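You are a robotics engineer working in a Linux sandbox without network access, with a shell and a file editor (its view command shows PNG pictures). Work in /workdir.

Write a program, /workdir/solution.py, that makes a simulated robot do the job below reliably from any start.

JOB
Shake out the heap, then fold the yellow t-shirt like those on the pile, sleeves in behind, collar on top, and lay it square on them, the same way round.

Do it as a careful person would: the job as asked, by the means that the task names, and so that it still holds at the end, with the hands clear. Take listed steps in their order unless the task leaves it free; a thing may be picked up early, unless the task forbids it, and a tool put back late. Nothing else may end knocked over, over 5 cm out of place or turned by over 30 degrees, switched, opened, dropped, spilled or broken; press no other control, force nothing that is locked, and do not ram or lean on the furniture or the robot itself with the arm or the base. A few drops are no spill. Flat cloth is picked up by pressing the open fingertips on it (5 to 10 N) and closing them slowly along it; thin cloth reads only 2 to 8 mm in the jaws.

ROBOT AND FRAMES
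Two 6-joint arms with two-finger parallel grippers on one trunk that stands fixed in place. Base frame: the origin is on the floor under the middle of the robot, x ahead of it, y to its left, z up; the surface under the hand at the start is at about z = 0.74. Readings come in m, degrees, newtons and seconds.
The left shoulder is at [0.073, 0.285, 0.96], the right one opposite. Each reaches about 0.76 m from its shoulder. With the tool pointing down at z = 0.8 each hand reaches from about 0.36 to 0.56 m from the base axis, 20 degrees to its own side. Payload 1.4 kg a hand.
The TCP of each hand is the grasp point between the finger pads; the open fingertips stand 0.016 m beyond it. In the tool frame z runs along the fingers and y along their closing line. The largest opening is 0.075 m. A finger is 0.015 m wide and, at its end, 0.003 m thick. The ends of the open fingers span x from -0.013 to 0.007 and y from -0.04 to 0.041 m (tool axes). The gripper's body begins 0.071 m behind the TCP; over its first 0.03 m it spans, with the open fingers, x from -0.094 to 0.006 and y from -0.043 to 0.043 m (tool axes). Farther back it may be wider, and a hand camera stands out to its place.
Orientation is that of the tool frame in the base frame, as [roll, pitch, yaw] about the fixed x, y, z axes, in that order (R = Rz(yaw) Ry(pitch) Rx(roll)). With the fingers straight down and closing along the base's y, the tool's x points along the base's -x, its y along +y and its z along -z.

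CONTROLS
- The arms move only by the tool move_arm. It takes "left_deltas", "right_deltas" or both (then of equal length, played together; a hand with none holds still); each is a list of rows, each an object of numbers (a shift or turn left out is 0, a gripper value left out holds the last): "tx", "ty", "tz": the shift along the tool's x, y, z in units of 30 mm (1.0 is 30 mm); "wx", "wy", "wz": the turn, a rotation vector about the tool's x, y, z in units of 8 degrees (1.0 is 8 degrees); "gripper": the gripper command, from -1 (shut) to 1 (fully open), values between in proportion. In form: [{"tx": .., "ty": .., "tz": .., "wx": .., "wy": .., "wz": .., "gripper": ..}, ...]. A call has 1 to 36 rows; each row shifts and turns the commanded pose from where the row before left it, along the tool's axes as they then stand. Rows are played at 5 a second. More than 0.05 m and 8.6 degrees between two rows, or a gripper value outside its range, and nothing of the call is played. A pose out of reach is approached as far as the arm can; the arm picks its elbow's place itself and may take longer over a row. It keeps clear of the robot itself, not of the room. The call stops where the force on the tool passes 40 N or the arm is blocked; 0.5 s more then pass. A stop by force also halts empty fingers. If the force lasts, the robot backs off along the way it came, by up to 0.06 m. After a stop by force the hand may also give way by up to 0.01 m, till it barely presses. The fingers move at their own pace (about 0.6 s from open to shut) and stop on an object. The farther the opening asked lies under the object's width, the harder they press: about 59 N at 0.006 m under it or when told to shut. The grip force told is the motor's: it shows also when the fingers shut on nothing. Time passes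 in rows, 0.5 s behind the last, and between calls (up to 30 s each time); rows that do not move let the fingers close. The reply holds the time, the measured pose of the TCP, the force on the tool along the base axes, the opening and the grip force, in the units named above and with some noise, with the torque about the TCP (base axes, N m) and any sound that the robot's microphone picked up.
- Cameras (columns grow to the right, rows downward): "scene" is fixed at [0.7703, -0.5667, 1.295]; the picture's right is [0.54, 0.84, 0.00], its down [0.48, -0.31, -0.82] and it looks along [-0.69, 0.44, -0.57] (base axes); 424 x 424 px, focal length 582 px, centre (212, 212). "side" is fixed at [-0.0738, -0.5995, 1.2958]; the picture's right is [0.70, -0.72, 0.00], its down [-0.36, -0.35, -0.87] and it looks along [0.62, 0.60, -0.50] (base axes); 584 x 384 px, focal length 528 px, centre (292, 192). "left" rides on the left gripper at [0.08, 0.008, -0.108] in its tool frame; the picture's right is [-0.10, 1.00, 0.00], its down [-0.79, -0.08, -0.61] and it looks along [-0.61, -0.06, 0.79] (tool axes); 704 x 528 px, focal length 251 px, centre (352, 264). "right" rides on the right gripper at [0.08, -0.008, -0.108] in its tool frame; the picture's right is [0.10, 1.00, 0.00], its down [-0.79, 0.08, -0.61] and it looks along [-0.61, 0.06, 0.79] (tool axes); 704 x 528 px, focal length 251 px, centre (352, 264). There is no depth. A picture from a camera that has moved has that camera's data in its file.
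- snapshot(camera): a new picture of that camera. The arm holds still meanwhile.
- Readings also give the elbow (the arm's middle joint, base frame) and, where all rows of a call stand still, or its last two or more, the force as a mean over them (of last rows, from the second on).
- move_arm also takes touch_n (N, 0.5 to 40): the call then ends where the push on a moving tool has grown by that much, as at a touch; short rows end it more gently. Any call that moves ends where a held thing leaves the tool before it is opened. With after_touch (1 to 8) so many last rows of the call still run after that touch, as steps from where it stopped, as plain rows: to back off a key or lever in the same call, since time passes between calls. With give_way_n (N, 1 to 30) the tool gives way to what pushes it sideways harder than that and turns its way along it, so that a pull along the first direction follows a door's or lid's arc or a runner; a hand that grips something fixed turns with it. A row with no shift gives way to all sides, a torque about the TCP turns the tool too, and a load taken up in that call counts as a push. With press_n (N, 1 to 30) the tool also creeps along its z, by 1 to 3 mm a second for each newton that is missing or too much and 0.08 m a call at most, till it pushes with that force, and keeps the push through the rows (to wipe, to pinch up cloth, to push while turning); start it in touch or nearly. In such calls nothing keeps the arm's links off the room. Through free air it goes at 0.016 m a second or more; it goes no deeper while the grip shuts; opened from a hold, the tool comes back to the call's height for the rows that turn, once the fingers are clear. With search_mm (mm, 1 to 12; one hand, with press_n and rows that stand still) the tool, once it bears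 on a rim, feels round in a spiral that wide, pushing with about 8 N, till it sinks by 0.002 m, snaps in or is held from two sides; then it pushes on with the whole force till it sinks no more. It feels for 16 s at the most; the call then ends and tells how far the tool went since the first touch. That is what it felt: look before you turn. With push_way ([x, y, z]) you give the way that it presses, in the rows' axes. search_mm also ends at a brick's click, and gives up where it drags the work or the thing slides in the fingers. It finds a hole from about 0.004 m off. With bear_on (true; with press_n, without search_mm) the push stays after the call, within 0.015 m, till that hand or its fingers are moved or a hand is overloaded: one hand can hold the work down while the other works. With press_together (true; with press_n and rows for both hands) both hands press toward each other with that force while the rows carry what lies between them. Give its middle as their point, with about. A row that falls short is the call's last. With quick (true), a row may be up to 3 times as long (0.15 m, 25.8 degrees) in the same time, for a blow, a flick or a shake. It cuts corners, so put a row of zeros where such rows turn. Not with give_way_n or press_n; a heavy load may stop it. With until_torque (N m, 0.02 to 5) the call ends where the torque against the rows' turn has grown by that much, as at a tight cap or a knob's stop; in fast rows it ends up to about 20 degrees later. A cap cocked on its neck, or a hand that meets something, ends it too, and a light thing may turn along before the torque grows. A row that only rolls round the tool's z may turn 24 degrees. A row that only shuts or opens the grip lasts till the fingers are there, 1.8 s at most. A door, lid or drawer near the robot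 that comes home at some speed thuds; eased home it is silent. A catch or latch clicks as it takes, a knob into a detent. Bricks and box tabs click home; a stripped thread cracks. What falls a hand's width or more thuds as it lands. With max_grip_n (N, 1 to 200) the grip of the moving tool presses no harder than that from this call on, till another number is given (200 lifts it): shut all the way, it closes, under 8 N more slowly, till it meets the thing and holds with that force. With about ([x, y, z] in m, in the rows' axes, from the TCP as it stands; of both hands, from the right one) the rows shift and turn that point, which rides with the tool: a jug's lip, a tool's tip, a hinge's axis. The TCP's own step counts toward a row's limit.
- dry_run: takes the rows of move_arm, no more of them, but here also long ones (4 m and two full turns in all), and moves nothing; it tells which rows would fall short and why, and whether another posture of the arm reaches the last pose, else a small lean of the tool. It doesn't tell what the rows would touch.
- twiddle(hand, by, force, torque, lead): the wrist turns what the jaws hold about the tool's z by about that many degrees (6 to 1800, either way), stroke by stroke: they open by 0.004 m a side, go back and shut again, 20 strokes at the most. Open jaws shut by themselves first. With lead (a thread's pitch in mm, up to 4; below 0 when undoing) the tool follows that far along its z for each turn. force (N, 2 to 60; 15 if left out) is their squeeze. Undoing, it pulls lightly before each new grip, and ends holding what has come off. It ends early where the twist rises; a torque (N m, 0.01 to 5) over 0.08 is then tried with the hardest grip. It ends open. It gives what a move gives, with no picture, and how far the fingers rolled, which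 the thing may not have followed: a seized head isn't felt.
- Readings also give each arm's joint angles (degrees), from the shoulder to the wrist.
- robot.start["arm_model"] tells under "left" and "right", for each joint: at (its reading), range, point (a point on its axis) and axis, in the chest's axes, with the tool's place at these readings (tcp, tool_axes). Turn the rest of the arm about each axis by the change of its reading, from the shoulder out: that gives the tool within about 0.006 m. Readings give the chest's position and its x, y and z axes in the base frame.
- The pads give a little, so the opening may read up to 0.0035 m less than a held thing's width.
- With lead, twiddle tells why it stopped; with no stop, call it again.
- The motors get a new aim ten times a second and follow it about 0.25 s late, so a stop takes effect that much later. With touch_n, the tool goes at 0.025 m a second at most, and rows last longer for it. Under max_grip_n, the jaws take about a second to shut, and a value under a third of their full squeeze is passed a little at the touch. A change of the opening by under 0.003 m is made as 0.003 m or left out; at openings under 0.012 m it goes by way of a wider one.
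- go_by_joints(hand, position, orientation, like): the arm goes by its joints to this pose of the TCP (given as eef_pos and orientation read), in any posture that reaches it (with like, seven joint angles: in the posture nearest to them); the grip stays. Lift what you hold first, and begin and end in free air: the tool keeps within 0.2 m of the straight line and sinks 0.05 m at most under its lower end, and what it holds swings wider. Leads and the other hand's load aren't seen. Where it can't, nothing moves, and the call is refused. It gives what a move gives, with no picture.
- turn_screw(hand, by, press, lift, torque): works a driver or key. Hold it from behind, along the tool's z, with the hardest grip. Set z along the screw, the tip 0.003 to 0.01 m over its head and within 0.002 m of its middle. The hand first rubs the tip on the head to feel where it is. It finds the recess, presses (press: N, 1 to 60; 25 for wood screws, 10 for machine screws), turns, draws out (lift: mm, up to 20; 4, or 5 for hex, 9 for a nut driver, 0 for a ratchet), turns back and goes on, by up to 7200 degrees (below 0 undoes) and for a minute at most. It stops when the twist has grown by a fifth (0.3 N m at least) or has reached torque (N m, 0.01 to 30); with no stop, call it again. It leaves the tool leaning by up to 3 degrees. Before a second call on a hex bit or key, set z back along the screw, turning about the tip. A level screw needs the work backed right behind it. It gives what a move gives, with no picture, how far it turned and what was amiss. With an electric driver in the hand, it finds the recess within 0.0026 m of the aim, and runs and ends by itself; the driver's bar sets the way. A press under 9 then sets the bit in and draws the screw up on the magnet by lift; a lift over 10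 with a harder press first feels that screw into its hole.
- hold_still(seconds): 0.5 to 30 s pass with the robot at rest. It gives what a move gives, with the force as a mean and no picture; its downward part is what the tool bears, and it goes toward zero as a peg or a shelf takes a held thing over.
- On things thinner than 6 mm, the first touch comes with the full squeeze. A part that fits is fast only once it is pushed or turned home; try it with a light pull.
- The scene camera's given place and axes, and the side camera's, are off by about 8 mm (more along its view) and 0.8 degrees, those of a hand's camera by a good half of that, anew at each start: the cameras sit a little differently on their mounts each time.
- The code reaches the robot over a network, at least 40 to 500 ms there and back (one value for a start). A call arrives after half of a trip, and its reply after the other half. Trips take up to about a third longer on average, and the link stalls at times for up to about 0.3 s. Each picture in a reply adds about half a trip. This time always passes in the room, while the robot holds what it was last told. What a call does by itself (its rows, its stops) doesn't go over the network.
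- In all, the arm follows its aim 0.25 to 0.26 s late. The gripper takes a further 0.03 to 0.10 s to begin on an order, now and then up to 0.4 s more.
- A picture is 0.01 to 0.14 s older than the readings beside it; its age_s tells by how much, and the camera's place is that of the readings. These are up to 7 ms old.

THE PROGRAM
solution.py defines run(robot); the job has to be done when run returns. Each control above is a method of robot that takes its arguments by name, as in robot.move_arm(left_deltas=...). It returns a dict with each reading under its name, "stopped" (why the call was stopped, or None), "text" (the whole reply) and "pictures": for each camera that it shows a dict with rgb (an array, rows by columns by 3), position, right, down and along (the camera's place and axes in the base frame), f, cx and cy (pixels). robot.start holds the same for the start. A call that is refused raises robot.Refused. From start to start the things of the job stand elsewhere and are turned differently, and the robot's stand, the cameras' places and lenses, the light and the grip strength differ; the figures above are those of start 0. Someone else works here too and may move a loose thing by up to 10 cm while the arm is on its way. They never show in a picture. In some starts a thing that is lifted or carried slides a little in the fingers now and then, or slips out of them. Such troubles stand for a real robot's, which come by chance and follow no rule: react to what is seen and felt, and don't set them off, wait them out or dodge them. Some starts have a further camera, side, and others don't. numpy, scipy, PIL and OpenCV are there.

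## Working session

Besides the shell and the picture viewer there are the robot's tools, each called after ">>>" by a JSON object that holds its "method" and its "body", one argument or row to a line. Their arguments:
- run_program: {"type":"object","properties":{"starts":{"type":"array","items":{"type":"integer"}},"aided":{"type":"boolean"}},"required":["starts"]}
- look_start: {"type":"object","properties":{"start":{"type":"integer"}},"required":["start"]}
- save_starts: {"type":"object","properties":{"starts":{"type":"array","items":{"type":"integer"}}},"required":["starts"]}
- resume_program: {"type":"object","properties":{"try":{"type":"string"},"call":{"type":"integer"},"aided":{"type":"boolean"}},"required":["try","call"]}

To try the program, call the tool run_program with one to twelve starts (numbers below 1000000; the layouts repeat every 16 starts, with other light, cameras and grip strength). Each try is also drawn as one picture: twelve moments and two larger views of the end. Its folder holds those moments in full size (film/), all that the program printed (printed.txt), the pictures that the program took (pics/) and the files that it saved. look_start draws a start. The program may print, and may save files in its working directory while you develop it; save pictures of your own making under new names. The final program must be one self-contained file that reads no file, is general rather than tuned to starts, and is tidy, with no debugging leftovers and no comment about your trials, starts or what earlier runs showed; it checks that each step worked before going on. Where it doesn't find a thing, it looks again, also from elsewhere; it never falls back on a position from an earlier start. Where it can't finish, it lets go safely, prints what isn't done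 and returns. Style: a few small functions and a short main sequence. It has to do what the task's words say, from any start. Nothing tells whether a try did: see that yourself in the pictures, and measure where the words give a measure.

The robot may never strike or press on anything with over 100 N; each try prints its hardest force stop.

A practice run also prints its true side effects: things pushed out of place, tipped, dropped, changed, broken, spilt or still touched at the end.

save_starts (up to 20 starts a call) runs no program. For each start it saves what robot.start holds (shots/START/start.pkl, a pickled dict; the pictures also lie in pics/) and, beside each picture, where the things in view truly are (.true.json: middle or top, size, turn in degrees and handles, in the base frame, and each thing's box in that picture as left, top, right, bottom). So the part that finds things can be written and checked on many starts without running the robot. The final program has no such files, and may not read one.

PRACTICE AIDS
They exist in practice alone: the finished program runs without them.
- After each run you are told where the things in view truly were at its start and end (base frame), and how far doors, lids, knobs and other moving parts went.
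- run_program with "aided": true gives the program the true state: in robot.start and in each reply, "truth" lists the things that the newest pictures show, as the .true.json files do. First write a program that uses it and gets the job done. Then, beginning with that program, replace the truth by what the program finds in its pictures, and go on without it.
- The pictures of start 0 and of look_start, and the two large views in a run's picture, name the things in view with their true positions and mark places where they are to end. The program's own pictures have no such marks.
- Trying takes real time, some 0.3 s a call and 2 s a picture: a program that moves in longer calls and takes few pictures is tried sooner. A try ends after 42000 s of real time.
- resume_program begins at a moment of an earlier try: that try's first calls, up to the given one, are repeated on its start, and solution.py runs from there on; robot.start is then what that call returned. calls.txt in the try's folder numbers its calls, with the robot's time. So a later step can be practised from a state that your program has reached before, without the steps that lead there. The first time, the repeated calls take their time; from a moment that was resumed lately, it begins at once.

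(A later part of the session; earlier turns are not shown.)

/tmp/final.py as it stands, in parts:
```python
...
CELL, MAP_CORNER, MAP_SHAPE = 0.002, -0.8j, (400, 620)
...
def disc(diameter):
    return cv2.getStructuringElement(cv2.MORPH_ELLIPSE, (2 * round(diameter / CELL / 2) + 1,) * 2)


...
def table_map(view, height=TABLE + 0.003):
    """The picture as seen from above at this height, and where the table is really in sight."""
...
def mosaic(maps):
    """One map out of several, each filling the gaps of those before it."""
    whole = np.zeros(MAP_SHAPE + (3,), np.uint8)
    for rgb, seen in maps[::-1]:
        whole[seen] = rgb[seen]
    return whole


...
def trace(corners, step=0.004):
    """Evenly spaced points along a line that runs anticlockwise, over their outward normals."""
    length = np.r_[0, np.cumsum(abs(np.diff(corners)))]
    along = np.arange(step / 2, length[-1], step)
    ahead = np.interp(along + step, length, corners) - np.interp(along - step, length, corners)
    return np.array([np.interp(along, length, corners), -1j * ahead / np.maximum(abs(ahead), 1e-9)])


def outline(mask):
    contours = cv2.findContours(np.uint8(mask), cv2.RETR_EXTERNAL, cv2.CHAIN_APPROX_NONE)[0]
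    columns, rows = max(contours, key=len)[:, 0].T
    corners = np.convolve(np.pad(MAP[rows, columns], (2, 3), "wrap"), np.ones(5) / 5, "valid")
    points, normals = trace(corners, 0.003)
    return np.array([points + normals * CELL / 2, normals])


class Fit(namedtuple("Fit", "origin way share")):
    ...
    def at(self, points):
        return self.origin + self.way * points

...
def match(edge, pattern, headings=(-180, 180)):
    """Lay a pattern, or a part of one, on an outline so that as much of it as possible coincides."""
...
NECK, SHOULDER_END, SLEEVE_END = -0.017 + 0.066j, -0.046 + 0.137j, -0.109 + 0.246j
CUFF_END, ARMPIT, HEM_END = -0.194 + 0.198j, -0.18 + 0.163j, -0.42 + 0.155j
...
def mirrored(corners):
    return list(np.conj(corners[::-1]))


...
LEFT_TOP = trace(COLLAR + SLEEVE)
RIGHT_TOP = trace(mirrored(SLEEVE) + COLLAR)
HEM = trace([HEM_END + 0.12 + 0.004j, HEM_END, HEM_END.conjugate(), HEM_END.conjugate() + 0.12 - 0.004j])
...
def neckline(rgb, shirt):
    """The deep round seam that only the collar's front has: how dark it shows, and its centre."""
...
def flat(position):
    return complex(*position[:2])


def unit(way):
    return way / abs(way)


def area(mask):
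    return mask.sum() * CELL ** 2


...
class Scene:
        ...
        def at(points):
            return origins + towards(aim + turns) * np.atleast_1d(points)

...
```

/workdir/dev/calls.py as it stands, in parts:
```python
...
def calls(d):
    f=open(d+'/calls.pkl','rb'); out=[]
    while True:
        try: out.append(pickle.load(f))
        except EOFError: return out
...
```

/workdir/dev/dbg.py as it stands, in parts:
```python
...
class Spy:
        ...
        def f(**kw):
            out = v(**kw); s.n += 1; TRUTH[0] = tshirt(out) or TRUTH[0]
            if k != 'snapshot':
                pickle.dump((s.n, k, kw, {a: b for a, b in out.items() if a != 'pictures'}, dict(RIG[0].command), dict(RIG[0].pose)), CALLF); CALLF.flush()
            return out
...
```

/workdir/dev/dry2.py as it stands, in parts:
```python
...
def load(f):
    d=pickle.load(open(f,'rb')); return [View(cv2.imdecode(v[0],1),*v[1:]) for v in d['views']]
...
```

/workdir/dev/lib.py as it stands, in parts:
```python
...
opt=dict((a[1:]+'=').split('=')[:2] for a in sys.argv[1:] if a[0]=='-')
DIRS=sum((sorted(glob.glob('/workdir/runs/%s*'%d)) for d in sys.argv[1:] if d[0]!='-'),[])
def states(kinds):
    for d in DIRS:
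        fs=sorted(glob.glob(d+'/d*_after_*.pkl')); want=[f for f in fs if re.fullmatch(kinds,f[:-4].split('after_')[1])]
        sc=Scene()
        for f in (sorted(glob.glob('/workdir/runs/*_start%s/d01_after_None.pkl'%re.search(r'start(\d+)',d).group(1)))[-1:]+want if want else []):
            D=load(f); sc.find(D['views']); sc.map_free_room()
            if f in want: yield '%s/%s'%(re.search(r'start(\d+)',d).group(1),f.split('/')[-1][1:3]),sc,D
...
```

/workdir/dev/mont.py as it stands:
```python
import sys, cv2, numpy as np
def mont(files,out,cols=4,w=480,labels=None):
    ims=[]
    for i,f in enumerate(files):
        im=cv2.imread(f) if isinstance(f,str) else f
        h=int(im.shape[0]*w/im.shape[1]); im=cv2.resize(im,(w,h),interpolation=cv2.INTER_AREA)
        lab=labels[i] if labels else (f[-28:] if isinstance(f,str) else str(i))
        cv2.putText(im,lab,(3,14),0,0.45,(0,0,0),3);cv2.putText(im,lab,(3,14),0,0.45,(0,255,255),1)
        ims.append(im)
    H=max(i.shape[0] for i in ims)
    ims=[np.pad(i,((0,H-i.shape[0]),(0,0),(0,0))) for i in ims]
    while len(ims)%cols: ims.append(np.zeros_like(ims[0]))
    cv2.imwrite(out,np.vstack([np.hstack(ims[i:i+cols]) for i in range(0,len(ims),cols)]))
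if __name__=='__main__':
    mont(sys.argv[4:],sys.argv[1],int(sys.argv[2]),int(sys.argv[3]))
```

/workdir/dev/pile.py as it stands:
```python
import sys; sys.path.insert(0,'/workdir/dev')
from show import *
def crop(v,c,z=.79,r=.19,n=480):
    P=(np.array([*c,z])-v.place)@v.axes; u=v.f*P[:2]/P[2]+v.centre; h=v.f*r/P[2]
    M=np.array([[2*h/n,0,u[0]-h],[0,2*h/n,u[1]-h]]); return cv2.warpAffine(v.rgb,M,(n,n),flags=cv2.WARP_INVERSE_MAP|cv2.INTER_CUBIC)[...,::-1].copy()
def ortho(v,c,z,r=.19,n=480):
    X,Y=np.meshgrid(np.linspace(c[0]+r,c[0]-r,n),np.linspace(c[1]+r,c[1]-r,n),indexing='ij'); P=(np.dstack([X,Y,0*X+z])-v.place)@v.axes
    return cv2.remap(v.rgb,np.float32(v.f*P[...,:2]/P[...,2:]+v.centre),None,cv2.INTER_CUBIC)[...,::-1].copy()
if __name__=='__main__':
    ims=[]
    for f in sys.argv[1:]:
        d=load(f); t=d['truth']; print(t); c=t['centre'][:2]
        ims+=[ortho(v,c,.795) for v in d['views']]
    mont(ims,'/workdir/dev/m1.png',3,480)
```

View /workdir/dev/m1.png

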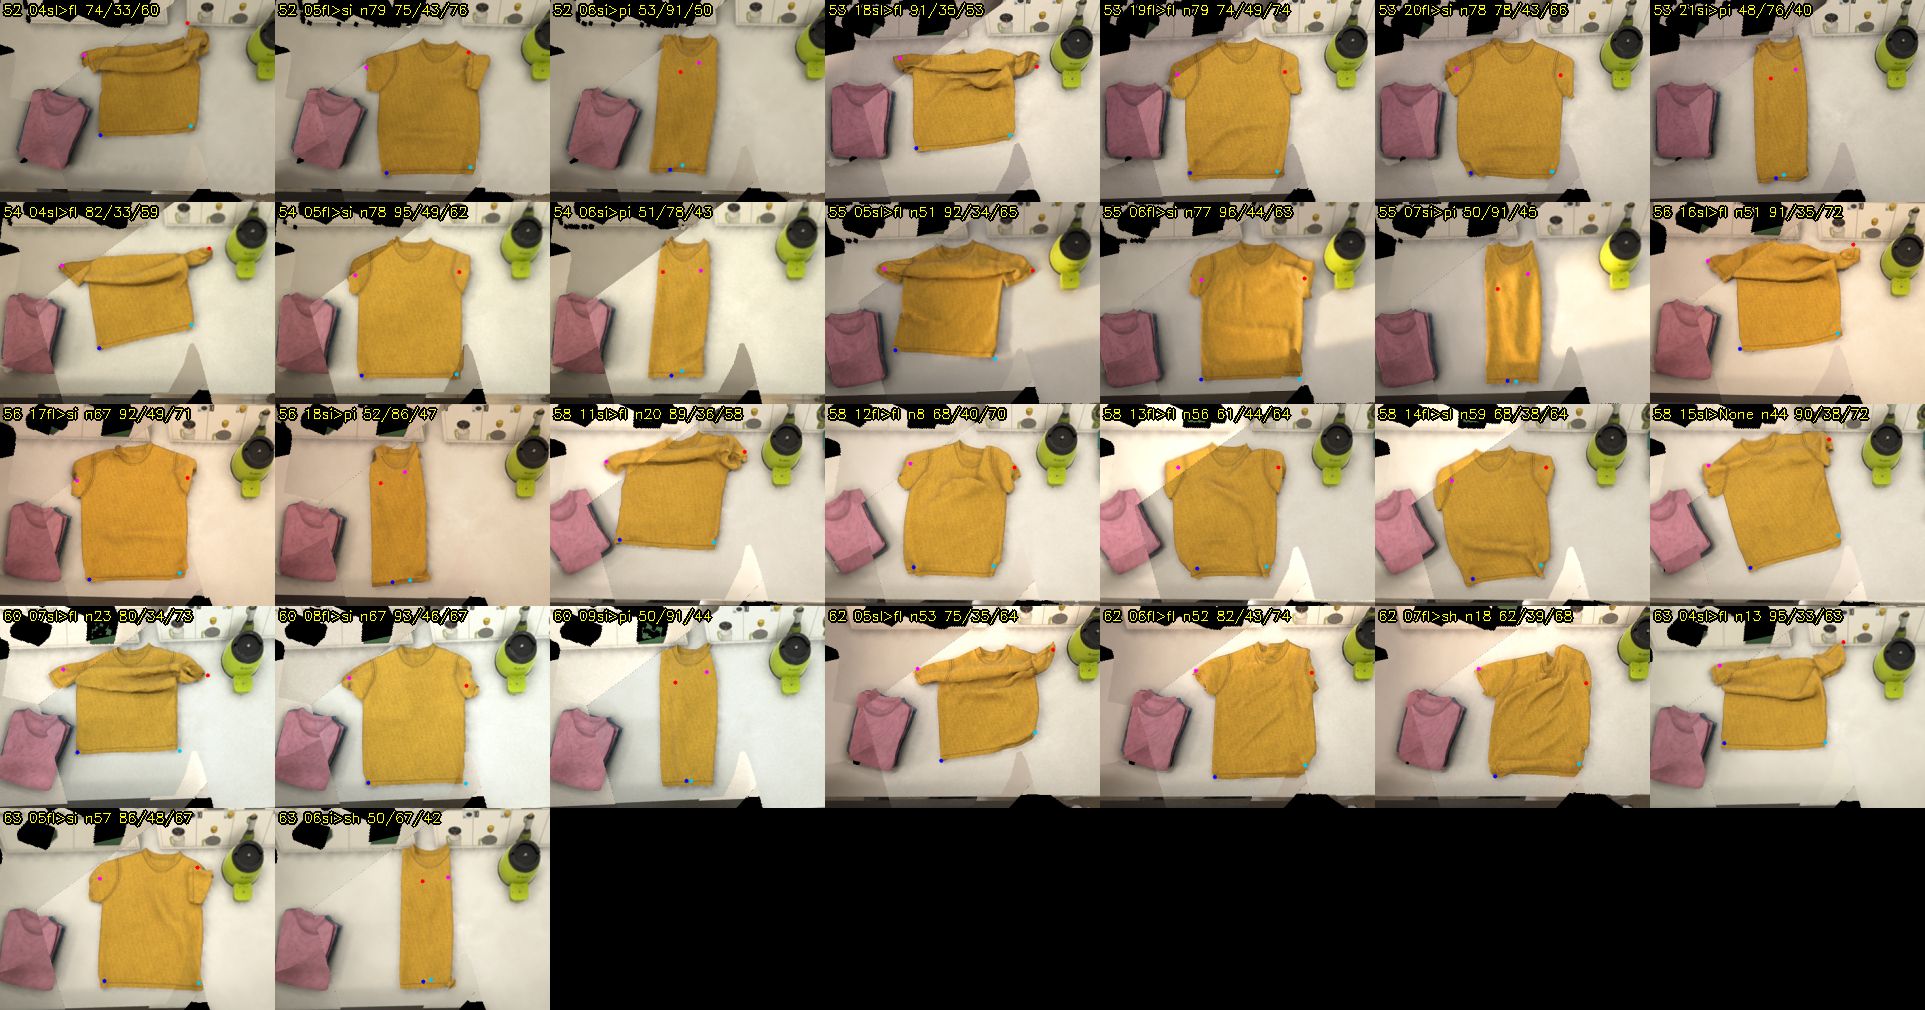

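```bash
cd /workdir && cat dev/chain.py dev/lib.py dev/tips3.py; sed -n 1,40p runs/046_start57/log.txt | cut -c1-220
```

```text
"""what each hand held at each regrasp, and how far behind the tip the corners lay"""
import sys; sys.path.insert(0,'/workdir/dev')
import re,glob,pickle,numpy as np
N=['H','h','s','S','N']  # blue, lightblue, red, magenta, neck ; capital = left side when face up
for d in sum((sorted(glob.glob('/workdir/runs/%s*'%d)) for d in sys.argv[1:] if d[0]!='-'),[]):
    f=None; out=[]; st=''
    for l in open(d+'/log.txt'):
        m=re.search(r'(d\d+_\S+) call',l)
        if m:
            f=m.group(1)
            if 'after_shake' in f: print(d[-2:],f[:3],' | '.join(out),'=>',st); out=[]
        m=re.search(r'stretch \S+ (\S+)',l)
        if m: st=m.group(1)
        if 'pressed' in l and f.endswith('tip'):
            P=eval(l.split('pressed')[1]); h=list(P)[0]; p=np.array(P[h][2]); D=pickle.load(open(d+'/'+f+'.pkl','rb')); t=D['truth']
            C=np.array(t['own_corners']+[t['neck']]); o=D['pose']['left' if h=='right' else 'right']; dist=np.linalg.norm(C-o[:3],axis=1)
            held=''.join('%s%d'%(N[i],dist[i]*100) for i in np.argsort(dist) if dist[i]<.11) or 'x'
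            s=1 if h=='left' else -1; back=(p[1]*s+.02-C[:,1]*s)+(C[:,2]-.74)
            out.append('%-8s L%.2f %-16s'%(held,abs(p[1]-o[1])+.02+o[2]-.74,' '.join('%s%d'%(N[i],back[i]*100) for i in np.argsort(back) if back[i]<.12)))
import sys,os,glob,re,pickle; sys.path.insert(0,'/workdir/dev')
for _f in sorted(glob.glob('/workdir/src/[a-g]_*.py')): exec(compile(open(_f).read(),_f,'exec'))
from mont import mont
LOG=DUMP=lambda *a,**k:None; RIG=[None]; V={}
def load(f):
    d=pickle.load(open(f,'rb')); d['views']=[View(cv2.imdecode(v[0],1),*v[1:]) for v in d['views']]; return d
def ortho(v,c,z,r=.19,n=480):
    X,Y=np.meshgrid(np.linspace(c[0]+r,c[0]-r,n),np.linspace(c[1]+r,c[1]-r,n),indexing='ij'); P=(np.dstack([X,Y,0*X+z])-v.place)@v.axes
    return cv2.remap(v.rgb,np.float32(v.f*P[...,:2]/P[...,2:]+v.centre),None,cv2.INTER_CUBIC)[...,::-1].copy()
opt=dict((a[1:]+'=').split('=')[:2] for a in sys.argv[1:] if a[0]=='-')
DIRS=sum((sorted(glob.glob('/workdir/runs/%s*'%d)) for d in sys.argv[1:] if d[0]!='-'),[])
def states(kinds):
    for d in DIRS:
        fs=sorted(glob.glob(d+'/d*_after_*.pkl')); want=[f for f in fs if re.fullmatch(kinds,f[:-4].split('after_')[1])]
        sc=Scene()
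        for f in (sorted(glob.glob('/workdir/runs/*_start%s/d01_after_None.pkl'%re.search(r'start(\d+)',d).group(1)))[-1:]+want if want else []):
            D=load(f); sc.find(D['views']); sc.map_free_room()
            if f in want: yield '%s/%s'%(re.search(r'start(\d+)',d).group(1),f.split('/')[-1][1:3]),sc,D
def calls_of(d):
    fh=open(d+'/calls.pkl','rb'); L=[]
    try:
        while 1: L.append(pickle.load(fh))
    except Exception: return L
def rig_of(d,reading):
    r=Rig.__new__(Rig); r.reading=reading; r.errors=pickle.load(open(sorted(glob.glob(d+'/d*.pkl'))[0],'rb'))['errors']; return r
"""tips3.py RUNDIRPREFIX..: whole views before the trailing-end pinches, with truth corners and the pinch"""
import sys; sys.path.insert(0,'/workdir/dev')
from pile import *
import re
ims=[];labs=[]; opt=dict(a[1:].split('=') for a in sys.argv[1:] if a[0]=='-'); COL=[(255,0,0),(255,200,0),(0,0,255),(255,0,255),(0,255,0)]
for d in sum((sorted(glob.glob('/workdir/runs/%s*'%d)) for d in sys.argv[1:] if d[0]!='-'),[]):
    f=None
    for l in open(d+'/log.txt'):
        m=re.search(r'(d\d+_\S+) call',l)
        if m: f=m.group(1)
        if 'pressed' in l: P=eval(l.split('pressed')[1])
        if 'shut' in l and f.endswith('tip'):
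            for h,w in eval(l.split('shut')[1]):
                if opt.get('h',h[0])!=h[0]: continue
                D=load(d+'/'+f+'.pkl'); p=P[h][2]; v=D['views'][0]; c=np.array([.34,p[1]+(.09 if h=='right' else -.09)]); r=.17; im=ortho(v,c,.743,r,400)
                px=lambda q:(int(200-(q[1]-c[1])/r*200),int(200-(q[0]-c[0])/r*200))
                cv2.circle(im,px(p),20,(255,255,255),2); t=D['truth']
                if t:
                    for q,col in zip(t['own_corners']+[t['neck']],COL): cv2.circle(im,px(q),6,col,-1 if q[2]<.77 else 1)
                ims.append(im); labs.append('%s %s %s %.1f'%(d.split('start')[-1][:3],f[:3],h[0],w*1e3))
mont(ims,'/workdir/dev/m1.png',min(len(ims),int(opt.get('c',8))),int(opt.get('w',240)),labs)
  18.8    28 cal 1885
  30.4    38 d01_after_None call 28 open 0.2 own [[0.33, -0.132, 0.741], [0.338, -0.204, 0.741], [0.236, -0.26, 0.741], [0.411, -0.156, 0.741]] neck [0.312, -0.295, 0.745] top 0.851
  40.0    56 pressed {'right': ((8.7), 7.4, [0.411, -0.153, 0.74, 0.0, 0.0, -0.0])}
  41.0    74 level {'right': ((0.3), 6.0)}
  49.7   301 shut [('right', 0.0038)]
  59.6   517 length 0.468
  59.6   519 d02_tip call 38 open 0.24 own [[0.344, -0.315, 0.742], [0.294, -0.099, 0.742], [0.326, -0.161, 0.741], [0.353, -0.375, 0.943]] neck [0.315, -0.349, 0.742] top 0.96
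  62.4   565 pressed {'left': ((7.5), 4.9, [0.291, -0.119, 0.74, 0.0, 0.0, -0.0])}
  63.2   579 level {'left': ((0.0), 6.2)}
  66.3   642 shut [('left', 0.002)]
  71.2   747 stretch 0.405 0.399 0.0
  72.0   761 stretch 0.43 0.419 1.9
  72.8   776 stretch 0.455 0.436 1.0
  73.6   788 stretch 0.48 0.451 2.7
  74.4   802 stretch 0.505 0.468 3.4
  88.5  1034 length 0.504
  94.5  1101 d03_tip call 58 open 0.33 own [[0.379, -0.261, 0.763], [0.333, -0.07, 0.742], [0.386, -0.17, 0.741], [0.327, -0.49, 0.746]] neck [0.261, -0.34, 0.742] top 0.793
  97.0  1112 pressed {'right': ((9.3), 6.1, [0.323, -0.088, 0.74, 0.0, 0.0, -0.0])}
  97.8  1124 level {'right': ((-0.2), 5.3)}
 105.7  1247 shut [('right', 0.0035)]
 115.8  1394 length 0.492
 115.8  1396 d04_tip call 67 open 0.34 own [[0.324, -0.233, 0.785], [0.361, -0.36, 0.943], [0.364, -0.203, 0.753], [0.448, -0.081, 0.743]] neck [0.231, -0.186, 0.75] top 0.958
 118.7  1441 pressed {'left': ((8.3), 3.3, [0.44, -0.092, 0.74, 13.798, -0.0, -0.0])}
 119.8  1462 level {'left': ((0.0), 7.3)}
 128.1  1636 shut [('left', 0.0041)]
 132.7  1732 stretch 0.405 0.4 0.2
 133.5  1744 stretch 0.43 0.424 -0.4
 134.2  1756 stretch 0.455 0.446 1.1
 135.0  1767 stretch 0.48 0.465 1.6
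 135.8  1777 stretch 0.505 0.483 2.1
 136.7  1789 stretch 0.53 0.5 3.6
 161.1  1976 d05_after_shake call 88 open 0.5 own [[0.284, -0.265, 0.741], [0.312, -0.447, 0.763], [0.463, -0.322, 0.741], [0.253, 0.012, 0.745]] neck [0.377, -0.088, 0.742] top 0.774
 161.1  1976 area 0.070 whole 0.52 41 near 0.68 0 far 0.25 0 top 0.65 21 stray 0.199
 172.4  1994 pressed {'right': ((10.6), 8.8, [0.234, -0.007, 0.74, -3.212, 0.404, 9.237])}
 173.1  2006 level {'right': ((0.8), 7.7)}
 177.1  2080 shut [('right', 0.0043)]
 187.2  2269 length 0.496
 187.2  2272 d06_tip call 98 open 0.28 own [[0.338, -0.263, 0.742], [0.365, -0.08, 0.742], [0.326, -0.076, 0.758], [0.364, -0.365, 0.955]] neck [0.383, -0.326, 0.777] top 0.968
 190.1  2328 pressed {'left': ((9.1), 2.1, [0.312, -0.09, 0.74, 0.0, 0.0, -0.0])}
 190.8  2344 level {'left': ((-0.1), 6.7)}
```

```bash
cd /workdir && cat > dev/chain2.py <<'E'
"""per hang: held corner (cm off), measured length, corners near the tip (cm behind), hand, width, span"""
import sys,re,glob,pickle,numpy as np
N=['H','h','s','S','N']
for d in sum((sorted(glob.glob('/workdir/runs/%s*'%d)) for d in sys.argv[1:] if d[0]!='-'),[]):
    fh=open(d+'/calls.pkl','rb'); CL=[]
    try:
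        while 1: CL.append(pickle.load(fh))
    except Exception: pass
    txt=open(d+'/log.txt').read(); out=[]
    for seg in re.split(r'(?m)^(?=.* length |.*_after_)',txt):
        m=re.search(r'(d\d+)_after_(\S+)',seg)
        if m:
            if out: print(d[-2:],m.group(1),' | '.join(out))
            out=[]; continue
        m=re.match(r'\s*(\S+)\s+\S+ length (\S+)',seg); f=re.search(r'(d\d+_tip)',seg)
        if not m or not f: continue
        c=min(CL,key=lambda c:abs(c[3]['t']-float(m.group(1)))); o=c[5]['right'][:3].copy()
        t=pickle.load(open(d+'/'+f.group(1)+'.pkl','rb'))['truth']; C=np.array(t['own_corners']+[t['neck']])
        P=eval(re.search(r'pressed (.*)',seg).group(1)); h=list(P)[0]; p=np.array(P[h][2])
        if h=='right': o=np.array([.3,o[1]-.1,.76])
        dist=np.linalg.norm(C-o,axis=1); back=p[1]+.02-C[:,1]+(C[:,2]-.74); st=re.findall(r'stretch \S+ (\S+)',seg)
        out.append('%s %s>%s %s%s'%(''.join('%s%d'%(N[i],dist[i]*100) for i in np.argsort(dist) if dist[i]<.11) or 'x',m.group(2)[1:4],''.join('%s%d'%(N[i],back[i]*100) for i in np.argsort(back) if back[i]<.09) or 'x',h[0].upper(),st[-1][1:4] if st else ''))
E
python3 dev/chain2.py 046
```

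```text
52 d03 s4 .51>H0 L.50
53 d09 h3H8 .37>s2S2N7 R | s2S3 .41>h4 R | h7 .44>N4S7 R | N2 .47>x L.46 | N2 .50>H8 L.47 | N3 .52>h7H7 L.48
53 d11 H7 .5>N3 L.48
53 d17 h7 .47>N1s4 L.40 | h7 .50>N4 R | N6 .44>H2h2 R | H3h3 .40>s1N8 R | s1 .52>H0S2 L.51
54 d03 s1 .51>H0S8 L.49
55 d04 S2 .42>s1h4 R | s3 .54>H0 L.52
56 d08 H2 .41>N4s4 R | N2s10 .40>H1h4 R | H6h8 .39>S0N5s8 R | S1 .49>s0h2 L.43 | S1 .52>s0h6 L.43 | S1 .51>s0h8 L.48
56 d13 h3 .43>S0N3 R | N2S10 .45>h2 R | h4 .45>N1s7 R | N2 .47>h2 L.48
56 d15 s2 .54>H0S7 L.52
57 d05 S1 .46>h0s6 L.46 | S3 .50>h0 R | h2 .49>S1 L.5
57 d12 S2 .49>h1s2 L.42 | S5 .5>s1h1 R | s4h9 .41>S2 R | H8 .41>N3s8 R | N3 .48>h4H5 L.47 | N3 .55>h4H6 L.48
57 d19 H6 .48>N2s3 L.44 | H5 .53>N1 L.44 | H4 .52>N1 R | N1 .47>H4 L.46 | N2 .49>x R | H7 .49>N0 L.43
58 d07 s1 .44>H4S8 R | H9 .36>h3s4N6 R | s9 .41>S0 R | S2 .52>h1s4 L.43 | S2 .56>h1 L.50
58 d10 s3 .54>S1H4 L.45 | s3 .53>H1S1 L.49
59 d07 S1 .47>s2h2 L.47 | S1 .53>h0s4 L.48 | S2 .50>h0s1 R | h1 .51>N3S6 L.45 | h1 .56>N2S5 L.51
59 d10 H2 .49>s1N3 L.46 | H1 .52>s4N7 L.50
59 d13 N2s4 .45>H0 R | H2 .53>s1N7 L.54
59 d15 s0 .53>S1H3 L.50
60 d06 s4 .46>S2 R | S2 .48>s2h4 L.47 | S6 .49>s2h4 R | s2 .56>H1 L.52
61 d05 s1 .51>H0 L.47 | s4 .50>H2S6 R | H1 .55>N4s7 L.48
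61 d07 h0 .50>S3N6 L.48
61 d13 S6N7 .42>h0H4 R | h3H5 .43>N3 R | N2s6 .41>h3H3 R | h2 .52>S0 L.5
61 d16 S2 .51>h0 L.47 | S2 .51>h0 L.48
62 d04 s1 .53>H0S6 L.46 | s1 .54>H0S7 L.50
62 d14 S2 .5>h3s4 L.45 | S2 .51>h1s2 L.46 | S4 .52>h2s3 R | h1 .52>S0 L.47 | h1 .54>S0 L.48 | h2 .53>S0 L.51
62 d19 S2 .52>s0h3 L.48 | S2 .53>s1h5 L.47 | S4 .53>s0h4 R | s0 .56>H0 L.51
63 d03 s3 .53>H1 L.51
63 d09 h4H8 .43>S1N8 R | S0 .48>h1s3 L.50
63 d12 s5 .45>H3S8 R | H2 .52>N6s6 L.48
63 d14 h2 .53>S6N8 L.49
```

```bash
cd /workdir && cat > dev/flats.py <<'E'
"""lay_flat: grips, widths, span, result; picture of before/after"""
from lib import *
ims=[];labs=[]
for d in DIRS:
    segs=re.split(r'(?m)^(?=.*_after_)',open(d+'/log.txt').read())[1:]
    for a,b in zip(segs,segs[1:]):
        fa,fb=(re.search(r'(d\d+_after_\S+)',s).group(1) for s in (a,b))
        if not fb.endswith(opt.get('k','flat')): continue
        P=eval(re.search(r'pressed (.*)',a).group(1)); W=dict(eval(re.search(r'shut (.*)',a).group(1))); st=re.findall(r'stretch (\S+) (\S+) (\S+)',a)
        r=re.search(r'area (\S+) whole (\S+) \S+ near (\S+)',b); o=re.search(r'own (\(\S+)',b); name=d.split('start')[-1]+'/'+fb[1:3]
        sp=abs(flat(P['left'][2])-flat(P['right'][2]))
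        print(name,fa.split('_')[-1][:2],'w %.1f/%.1f'%(W['left']*1e3,W['right']*1e3),'pinch %.3f'%sp,'span',st[-1][1],' '.join(s[2] for s in st),'->',*r.groups(),o and o.group(1))
        for f in (fa,fb):
            im=mosaic([table_map(v) for v in load(d+'/'+f+'.pkl')['views']])[...,::-1].copy()
            if f==fa:
                for h in P: c=(flat(P[h][2])-MAP_CORNER)/CELL; cv2.circle(im,(int(c.imag),int(c.real)),3,(255,0,0),-1)
            ims.append(im[70:360,140:450][::-1,::-1].copy()); labs.append(name)
mont(ims,'/workdir/dev/m1.png',int(opt.get('c',6)),int(opt.get('w',320)),labs)
E
cd dev; python3 flats.py 040 043 | grep " sl "; echo; python3 flats.py 046
```

```text
28/12 sl w 4.1/4.1 pinch 0.268 span 0.275 0.5 1.6 1.8 3.8 -> 0.125 0.79 0.76 None
29/16 sl w 4.1/3.8 pinch 0.271 span 0.298 -0.5 0.9 1.0 1.2 2.2 3.6 -> 0.120 0.43 0.73 None
30/06 sl w 3.0/3.0 pinch 0.262 span 0.292 0.4 -0.4 0.7 2.0 1.7 4.1 -> 0.131 0.93 0.93 (0.005-0.015j)
31/07 sl w 3.9/3.9 pinch 0.276 span 0.272 2.2 1.5 3.3 -> 0.132 0.79 0.95 (-0.005+0.002j)
32/06 sl w 3.7/4.0 pinch 0.271 span 0.264 0.3 0.2 3.2 -> 0.128 0.94 0.96 (-0.006-0.015j)
33/12 sl w 3.6/3.9 pinch 0.270 span 0.285 0.7 0.2 2.1 2.4 4.2 -> 0.121 0.79 0.89 (-0.023-0.036j)
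34/06 sl w 3.7/3.4 pinch 0.255 span 0.278 1.4 0.7 1.6 1.9 2.9 6.0 -> 0.121 0.78 0.74 None
35/06 sl w 3.6/3.9 pinch 0.282 span 0.285 0.0 1.5 1.6 4.0 -> 0.133 0.87 0.96 (0.001-0.009j)
37/06 sl w 3.6/3.9 pinch 0.270 span 0.261 1.2 1.6 4.0 -> 0.127 0.79 0.86 (0.003-0.035j)
38/06 sl w 4.8/3.8 pinch 0.273 span 0.285 1.2 1.3 1.2 3.0 5.0 -> 0.132 0.95 0.93 (0.001+0.011j)
38/14 sl w 3.2/3.2 pinch 0.275 span 0.277 1.7 1.6 2.6 3.1 -> 0.130 0.91 0.97 (-0-0.006j)
43/06 sl w 3.0/4.0 pinch 0.268 span 0.282 1.0 0.1 2.0 2.6 4.6 -> 0.127 0.94 0.95 (-0.003-0.002j)
44/10 sl w 3.8/3.8 pinch 0.273 span 0.255 2.0 3.2 -> 0.118 0.68 0.75 None
45/06 sl w 3.9/4.5 pinch 0.254 span 0.246 2.1 2.5 3.8 -> 0.116 0.60 0.71 None
46/10 sl w 2.4/3.8 pinch 0.274 span 0.304 0.8 1.0 0.9 1.4 2.1 4.9 -> 0.128 0.86 0.92 (0.003-0.022j)
47/06 sl w 3.5/4.3 pinch 0.272 span 0.268 0.8 1.8 3.8 -> 0.124 0.72 0.92 (-0.036-0.003j)
47/14 sl w 4.1/3.5 pinch 0.266 span 0.271 1.0 1.6 1.4 3.3 -> 0.122 0.74 0.87 (-0.019+0.038j)
50/06 sl w 4.0/3.3 pinch 0.256 span 0.264 0.1 1.3 1.0 2.5 4.8 -> 0.120 0.77 0.81 (-0.013-0.029j)
51/07 sl w 4.4/3.1 pinch 0.274 span 0.275 -0.2 1.2 2.0 3.4 -> 0.128 0.89 0.93 (0.003-0.008j)

52/05 sl w 3.9/3.1 pinch 0.261 span 0.268 1.9 1.8 2.0 3.4 -> 0.121 0.83 0.75 (-0.01-0.015j)
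53/19 sl w 4.3/2.3 pinch 0.261 span 0.265 1.2 1.5 2.0 3.9 -> 0.134 0.89 0.74 (0.006-0.015j)
53/20 fl w 4.3/3.6 pinch 0.224 span 0.23 1.6 2.1 2.5 3.0 3.7 -> 0.131 0.93 0.78 (-0+0.007j)
54/05 sl w 3.8/3.5 pinch 0.251 span 0.278 -0.2 -0.2 0.8 2.6 2.9 5.1 -> 0.131 0.94 0.95 (0.005-0.003j)
55/06 sl w 4.2/3.4 pinch 0.265 span 0.272 1.5 2.4 1.2 3.3 -> 0.128 0.96 0.96 (-0.007-0.012j)
56/17 sl w 4.1/3.7 pinch 0.271 span 0.274 0.5 1.3 2.0 3.1 -> 0.130 0.92 0.92 (-0.001+0.003j)
58/12 sl w 3.5/4.4 pinch 0.228 span 0.221 -0.1 0.8 3.4 -> 0.119 0.71 0.68 (-0.014-0.034j)
58/13 fl w 3.9/4.6 pinch 0.222 span 0.216 1.6 2.2 2.6 4.1 -> 0.121 0.75 0.61 (-0.013-0.009j)
58/14 fl w 4.6/4.6 pinch 0.225 span 0.224 1.0 1.7 2.9 3.4 -> 0.119 0.76 0.68 (-0.209+0.223j)
60/08 sl w 4.2/3.8 pinch 0.277 span 0.278 0.7 1.3 2.6 4.2 -> 0.129 0.87 0.93 (0.007-0.01j)
62/06 sl w 2.3/5.7 pinch 0.255 span 0.272 1.4 0.5 0.6 2.9 3.4 -> 0.122 0.72 0.82 (0.001-0.03j)
62/07 fl w 4.2/4.2 pinch 0.248 span 0.24 -0.1 0.6 3.6 -> 0.109 0.56 0.62 None
63/05 sl w 3.8/4.2 pinch 0.272 span 0.28 0.9 0.5 1.3 3.9 -> 0.126 0.81 0.86 (0.001-0.012j)
```

View /workdir/dev/m1.png

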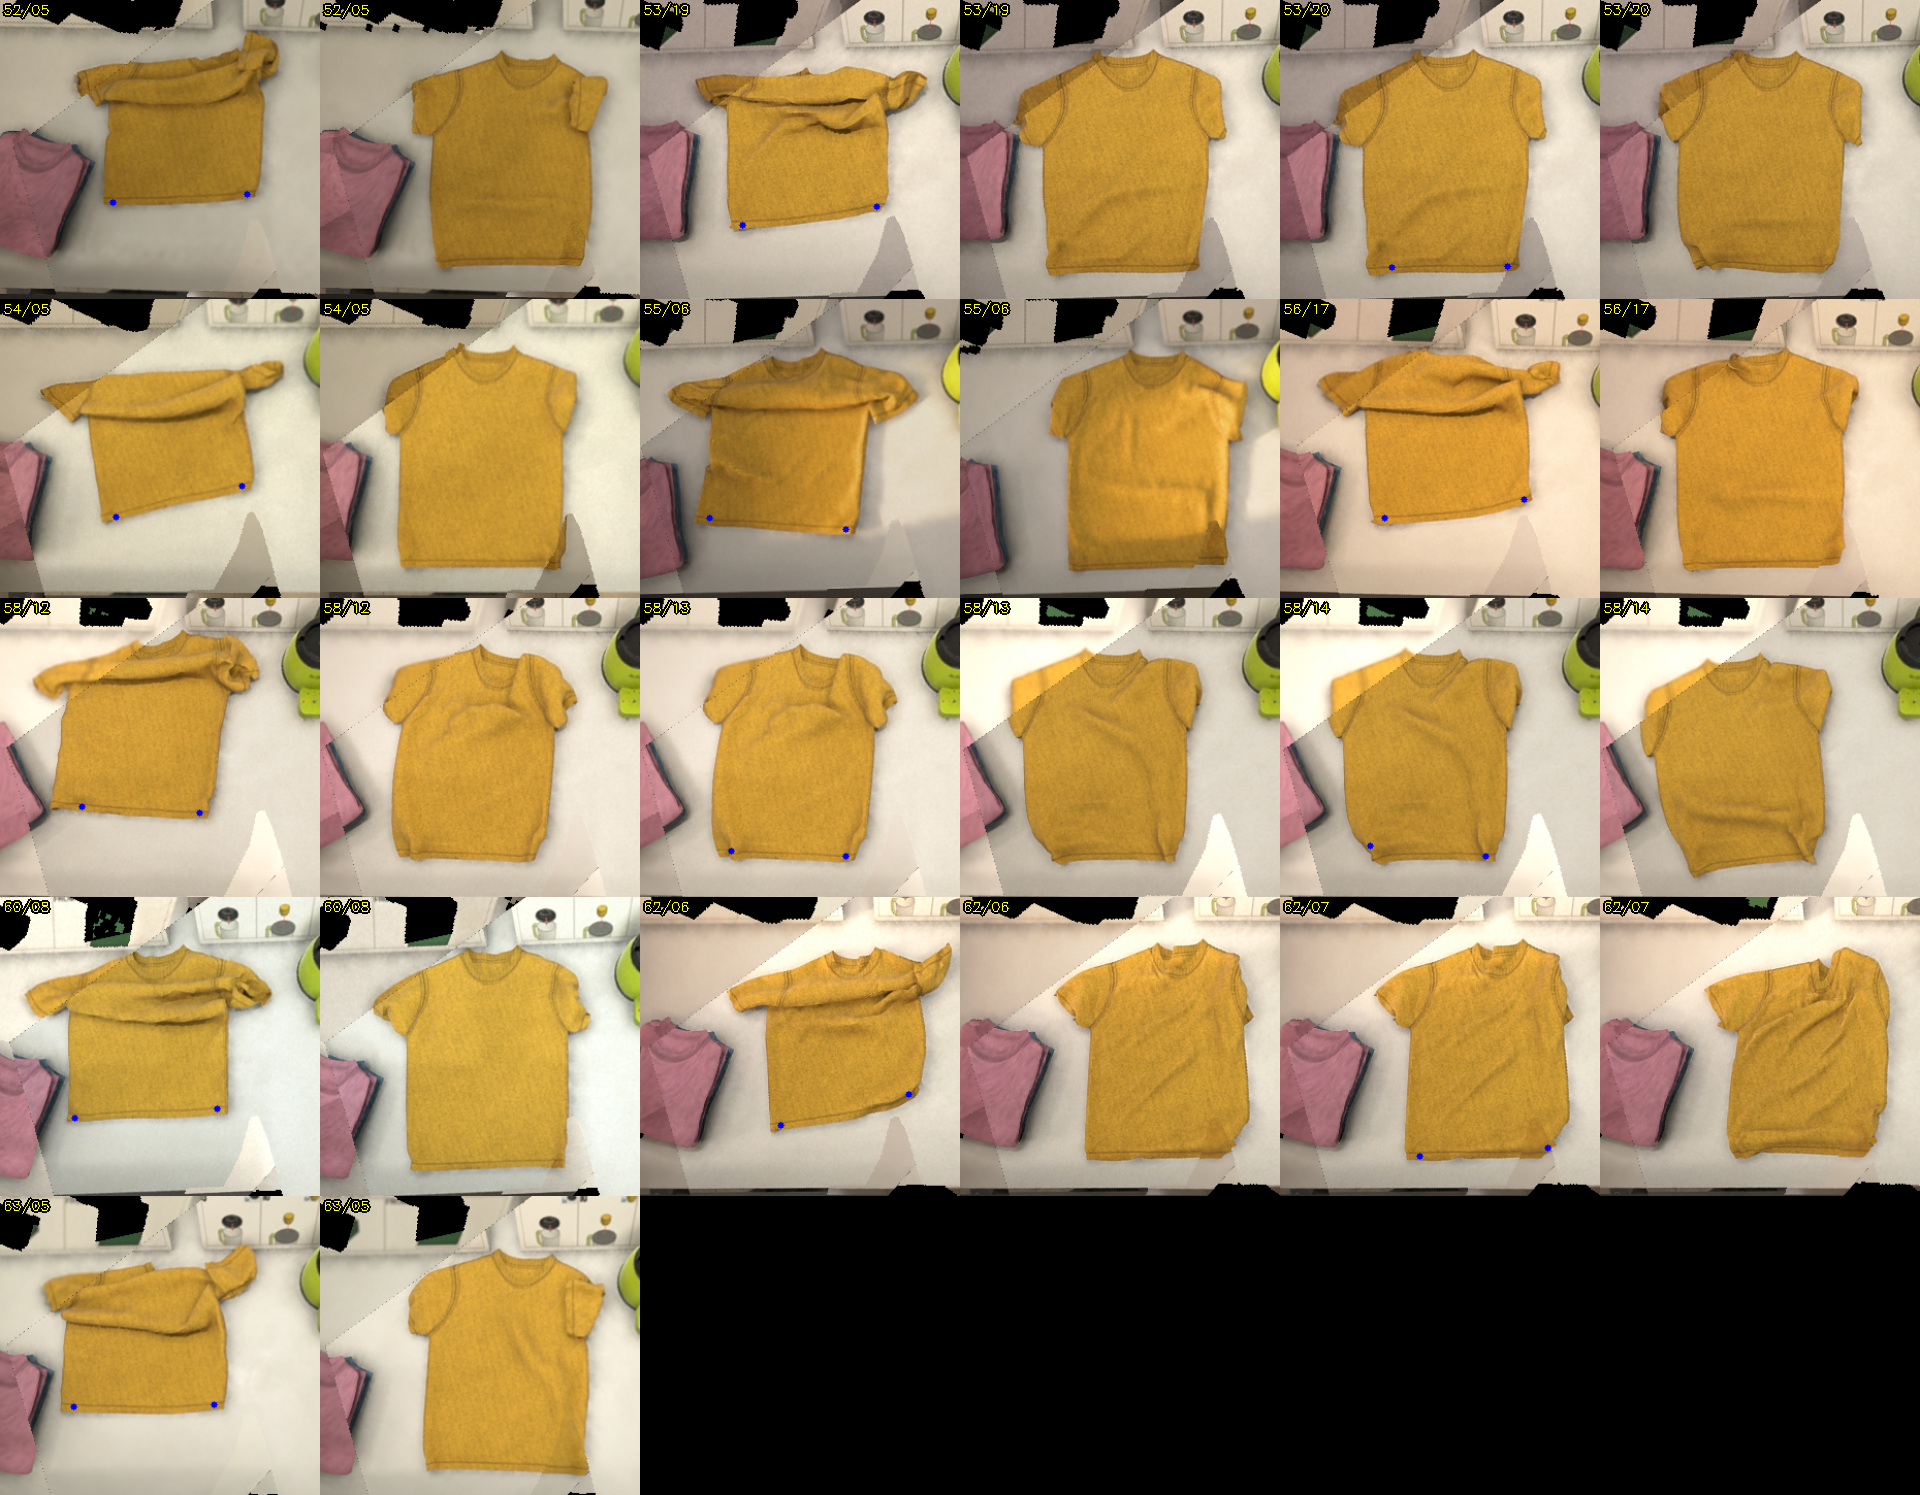

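```bash
cd /workdir; cat > dev/cuff.py <<'E'
from lib import *
ims=[];labs=[]; COL=[(255,0,0),(255,200,0),(0,0,255),(255,0,255)]
CU=[SLEEVE_END+.08*unit(SHOULDER_END-SLEEVE_END),SLEEVE_END,CUFF_END,ARMPIT]
out=[]
for name,sc,D in states('shake'):
    edge=outline(sc.shirt); C=np.array([complex(*p[:2]) for p in D['truth']['own_corners']])
    F=dict(L=match(edge,LEFT_TOP,(-80,40)),R=match(edge,RIGHT_TOP,(10,100)),l=match(edge,trace(CU)),r=match(edge,trace(mirrored(CU))),H=match(edge,HEM,(140,230)))
    nk={k:np.mean([neckline(rgb,F[k])[0] for rgb,_ in sc.maps]) for k in 'LRH'}
    def who(p): i=abs(C-p).argmin(); return 'HhsS'[i]+'%d'%(100*abs(C-p)[i])
    print(name,'a%.3f'%area(sc.shirt),*('%s %.2f %4d %-3s %s|'%(k,f.share,np.angle(f.way,deg=1),who(f.at(SLEEVE_END if k in 'LlH' else SLEEVE_END.conjugate())),'n%2d'%(1e3*nk[k]) if k in nk else '') for k,f in F.items()))
    im=mosaic(sc.maps)[...,::-1].copy()
    out.append((name,sc.shirt,C,sc.to_pile.astype('f2'),sc.to_things.astype('f2'),[cv2.imencode('.png',m[0]*cv2.dilate(np.uint8(sc.shirt),disc(.04))[...,None])[1] for m in sc.maps],sc.seen_by))
pickle.dump(out,open('/tmp/shakes.pkl','wb'))
E
cd dev; time python3 cuff.py 040 043 046 > /tmp/cuff.txt; grep -E "^(5[2-9]|6)" /tmp/cuff.txt
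```

```text
52/03 a0.061 L 0.74  -26 S0  n67| R 0.56   10 s6  n18| l 0.94  -19 S0  | r 0.83  131 S0  | H 0.54 -174 s28 n 0|
53/09 a0.063 L 0.52   34 H6  n 0| R 0.68   89 h14 n 0| l 0.83  -58 h14 | r 0.83   92 h14 | H 0.50  155 S40 n 0|
53/11 a0.060 L 0.57  -63 S12 n 6| R 0.55   57 h11 n21| l 0.76  -83 h11 | r 0.72   79 h13 | H 0.60  143 H36 n 0|
53/17 a0.071 L 0.80  -33 S3  n66| R 0.61    3 s10 n21| l 0.68  -27 S3  | r 0.77  120 S3  | H 0.60  176 s16 n 0|
54/03 a0.076 L 0.94  -22 S0  n73| R 0.62   16 s9  n15| l 0.98  -16 S1  | r 0.83  133 S1  | H 0.62 -172 s19 n 0|
55/04 a0.066 L 0.85  -26 S3  n87| R 0.61   10 s11 n37| l 0.82   73 s9  | r 0.96  -49 s0  | H 0.61 -176 s13 n 0|
56/08 a0.095 L 0.63  -16 h2  n13| R 0.61   35 H3  n13| l 0.70 -106 H2  | r 0.76   48 H1  | H 0.70 -169 S8  n 0|
56/13 a0.066 L 0.64  -57 s0  n 0| R 0.61   93 H7  n 0| l 0.75   61 h6  | r 0.77   96 s1  | H 0.56  150 S44 n 0|
56/15 a0.075 L 0.80  -32 S1  n54| R 0.56   10 s14 n11| l 0.99  -25 S0  | r 0.83  121 S0  | H 0.61  165 s26 n 0|
57/05 a0.070 L 0.65   21 S1  n14| R 0.94   42 s0  n73| l 0.83 -108 s0  | r 0.99   39 s0  | H 0.66 -167 h13 n 0|
57/12 a0.065 L 0.57  -81 s0  n 0| R 0.65   88 h9  n11| l 0.81  -82 s0  | r 0.86   67 s0  | H 0.52  143 H38 n 0|
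57/19 a0.043 L 0.48  -80 h9  n 0| R 0.43   69 h9  n 0| l 0.82  -79 h9  | r 0.84   70 h9  | H 0.45  130 H36 n 0|
58/07 a0.078 L 0.90  -21 s0  n15| R 0.61   17 S8  n 8| l 0.90  -13 s1  | r 0.84  134 s1  | H 0.61 -174 S20 n 0|
58/10 a0.075 L 0.64  -12 S1  n61| R 0.53   10 s3  n26| l 0.73 -164 s3  | r 0.71  -33 s4  | H 0.49 -165 s17 n 0|
59/07 a0.078 L 0.66  -78 H1  n 6| R 0.65   70 H1  n78| l 0.86  -25 S0  | r 0.94  121 S0  | H 0.62 -137 h10 n 0|
59/10 a0.066 L 0.64   27 s3  n19| R 0.65   69 S1  n34| l 0.72   73 s4  | r 0.68 -162 s4  | H 0.55  153 H35 n 0|
59/13 a0.068 L 0.66   34 s1  n12| R 0.96   58 S0  n21| l 0.83  -93 S0  | r 0.99   56 S0  | H 0.62 -150 H13 n 0|
59/15 a0.088 L 0.69  -13 H1  n11| R 0.59   42 h1  n11| l 0.83   -9 H1  | r 0.84  138 H1  | H 0.80 -166 s11 n 0|
60/06 a0.073 L 0.73  -26 S2  n57| R 0.64    5 s10 n23| l 0.79  -18 S2  | r 0.84  129 S2  | H 0.57 -174 s11 n 0|
61/05 a0.074 L 0.62  -76 h2  n 0| R 0.49   42 h6  n14| l 0.82  -31 s1  | r 0.80  117 s1  | H 0.58  130 H36 n 0|
61/07 a0.069 L 0.66   23 S1  n13| R 0.87   63 s0  n68| l 0.82  -92 s1  | r 0.78   57 s1  | H 0.63 -145 h2  n 0|
61/13 a0.073 L 0.62   27 S4  n14| R 0.72   56 s1  n85| l 0.82 -100 s1  | r 0.93   48 s1  | H 0.55 -155 h6  n 0|
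61/16 a0.063 L 0.90  -42 s1  n28| R 0.52   15 S13 n 4| l 0.95  -34 s0  | r 0.84  114 s0  | H 0.57  168 S26 n 0|
62/04 a0.077 L 0.96  -16 S0  n68| R 0.77    5 s1  n13| l 0.99  -11 S1  | r 0.83  138 S1  | H 0.63 -167 s18 n 0|
62/14 a0.067 L 0.62   19 S13 n13| R 0.97   58 s0  n64| l 0.83  -96 s0  | r 0.98   54 s0  | H 0.62 -150 h16 n 0|
62/19 a0.079 L 0.95   -6 S0  n64| R 0.65   18 s2  n14| l 0.95   -1 S1  | r 0.83  143 S0  | H 0.61 -158 s17 n 0|
63/03 a0.065 L 0.69  -34 S3  n52| R 0.51   25 h14 n 2| l 0.67  -26 S2  | r 0.73  123 S2  | H 0.58  179 s21 n 0|
63/09 a0.085 L 0.62   -9 s3  n19| R 0.51   31 S20 n38| l 0.68   -3 s3  | r 0.77  145 s3  | H 0.56 -165 S9  n 0|
63/12 a0.070 L 0.68  -60 h2  n 5| R 0.66   83 h1  n10| l 0.84  -22 s1  | r 0.90  126 s1  | H 0.73  148 H34 n 0|
63/14 a0.073 L 0.65  -68 H3  n 2| R 0.66   64 H1  n10| l 0.80  -74 H2  | r 0.82   77 H2  | H 0.70 -139 h7  n 0|
real	1m38.517s
user	1m35.317s
sys	0m3.270s
```

```bash
cd /workdir && python3 dev/tips3.py 046 -h=r -c=8 -w=235
```

```text
(no output)
```

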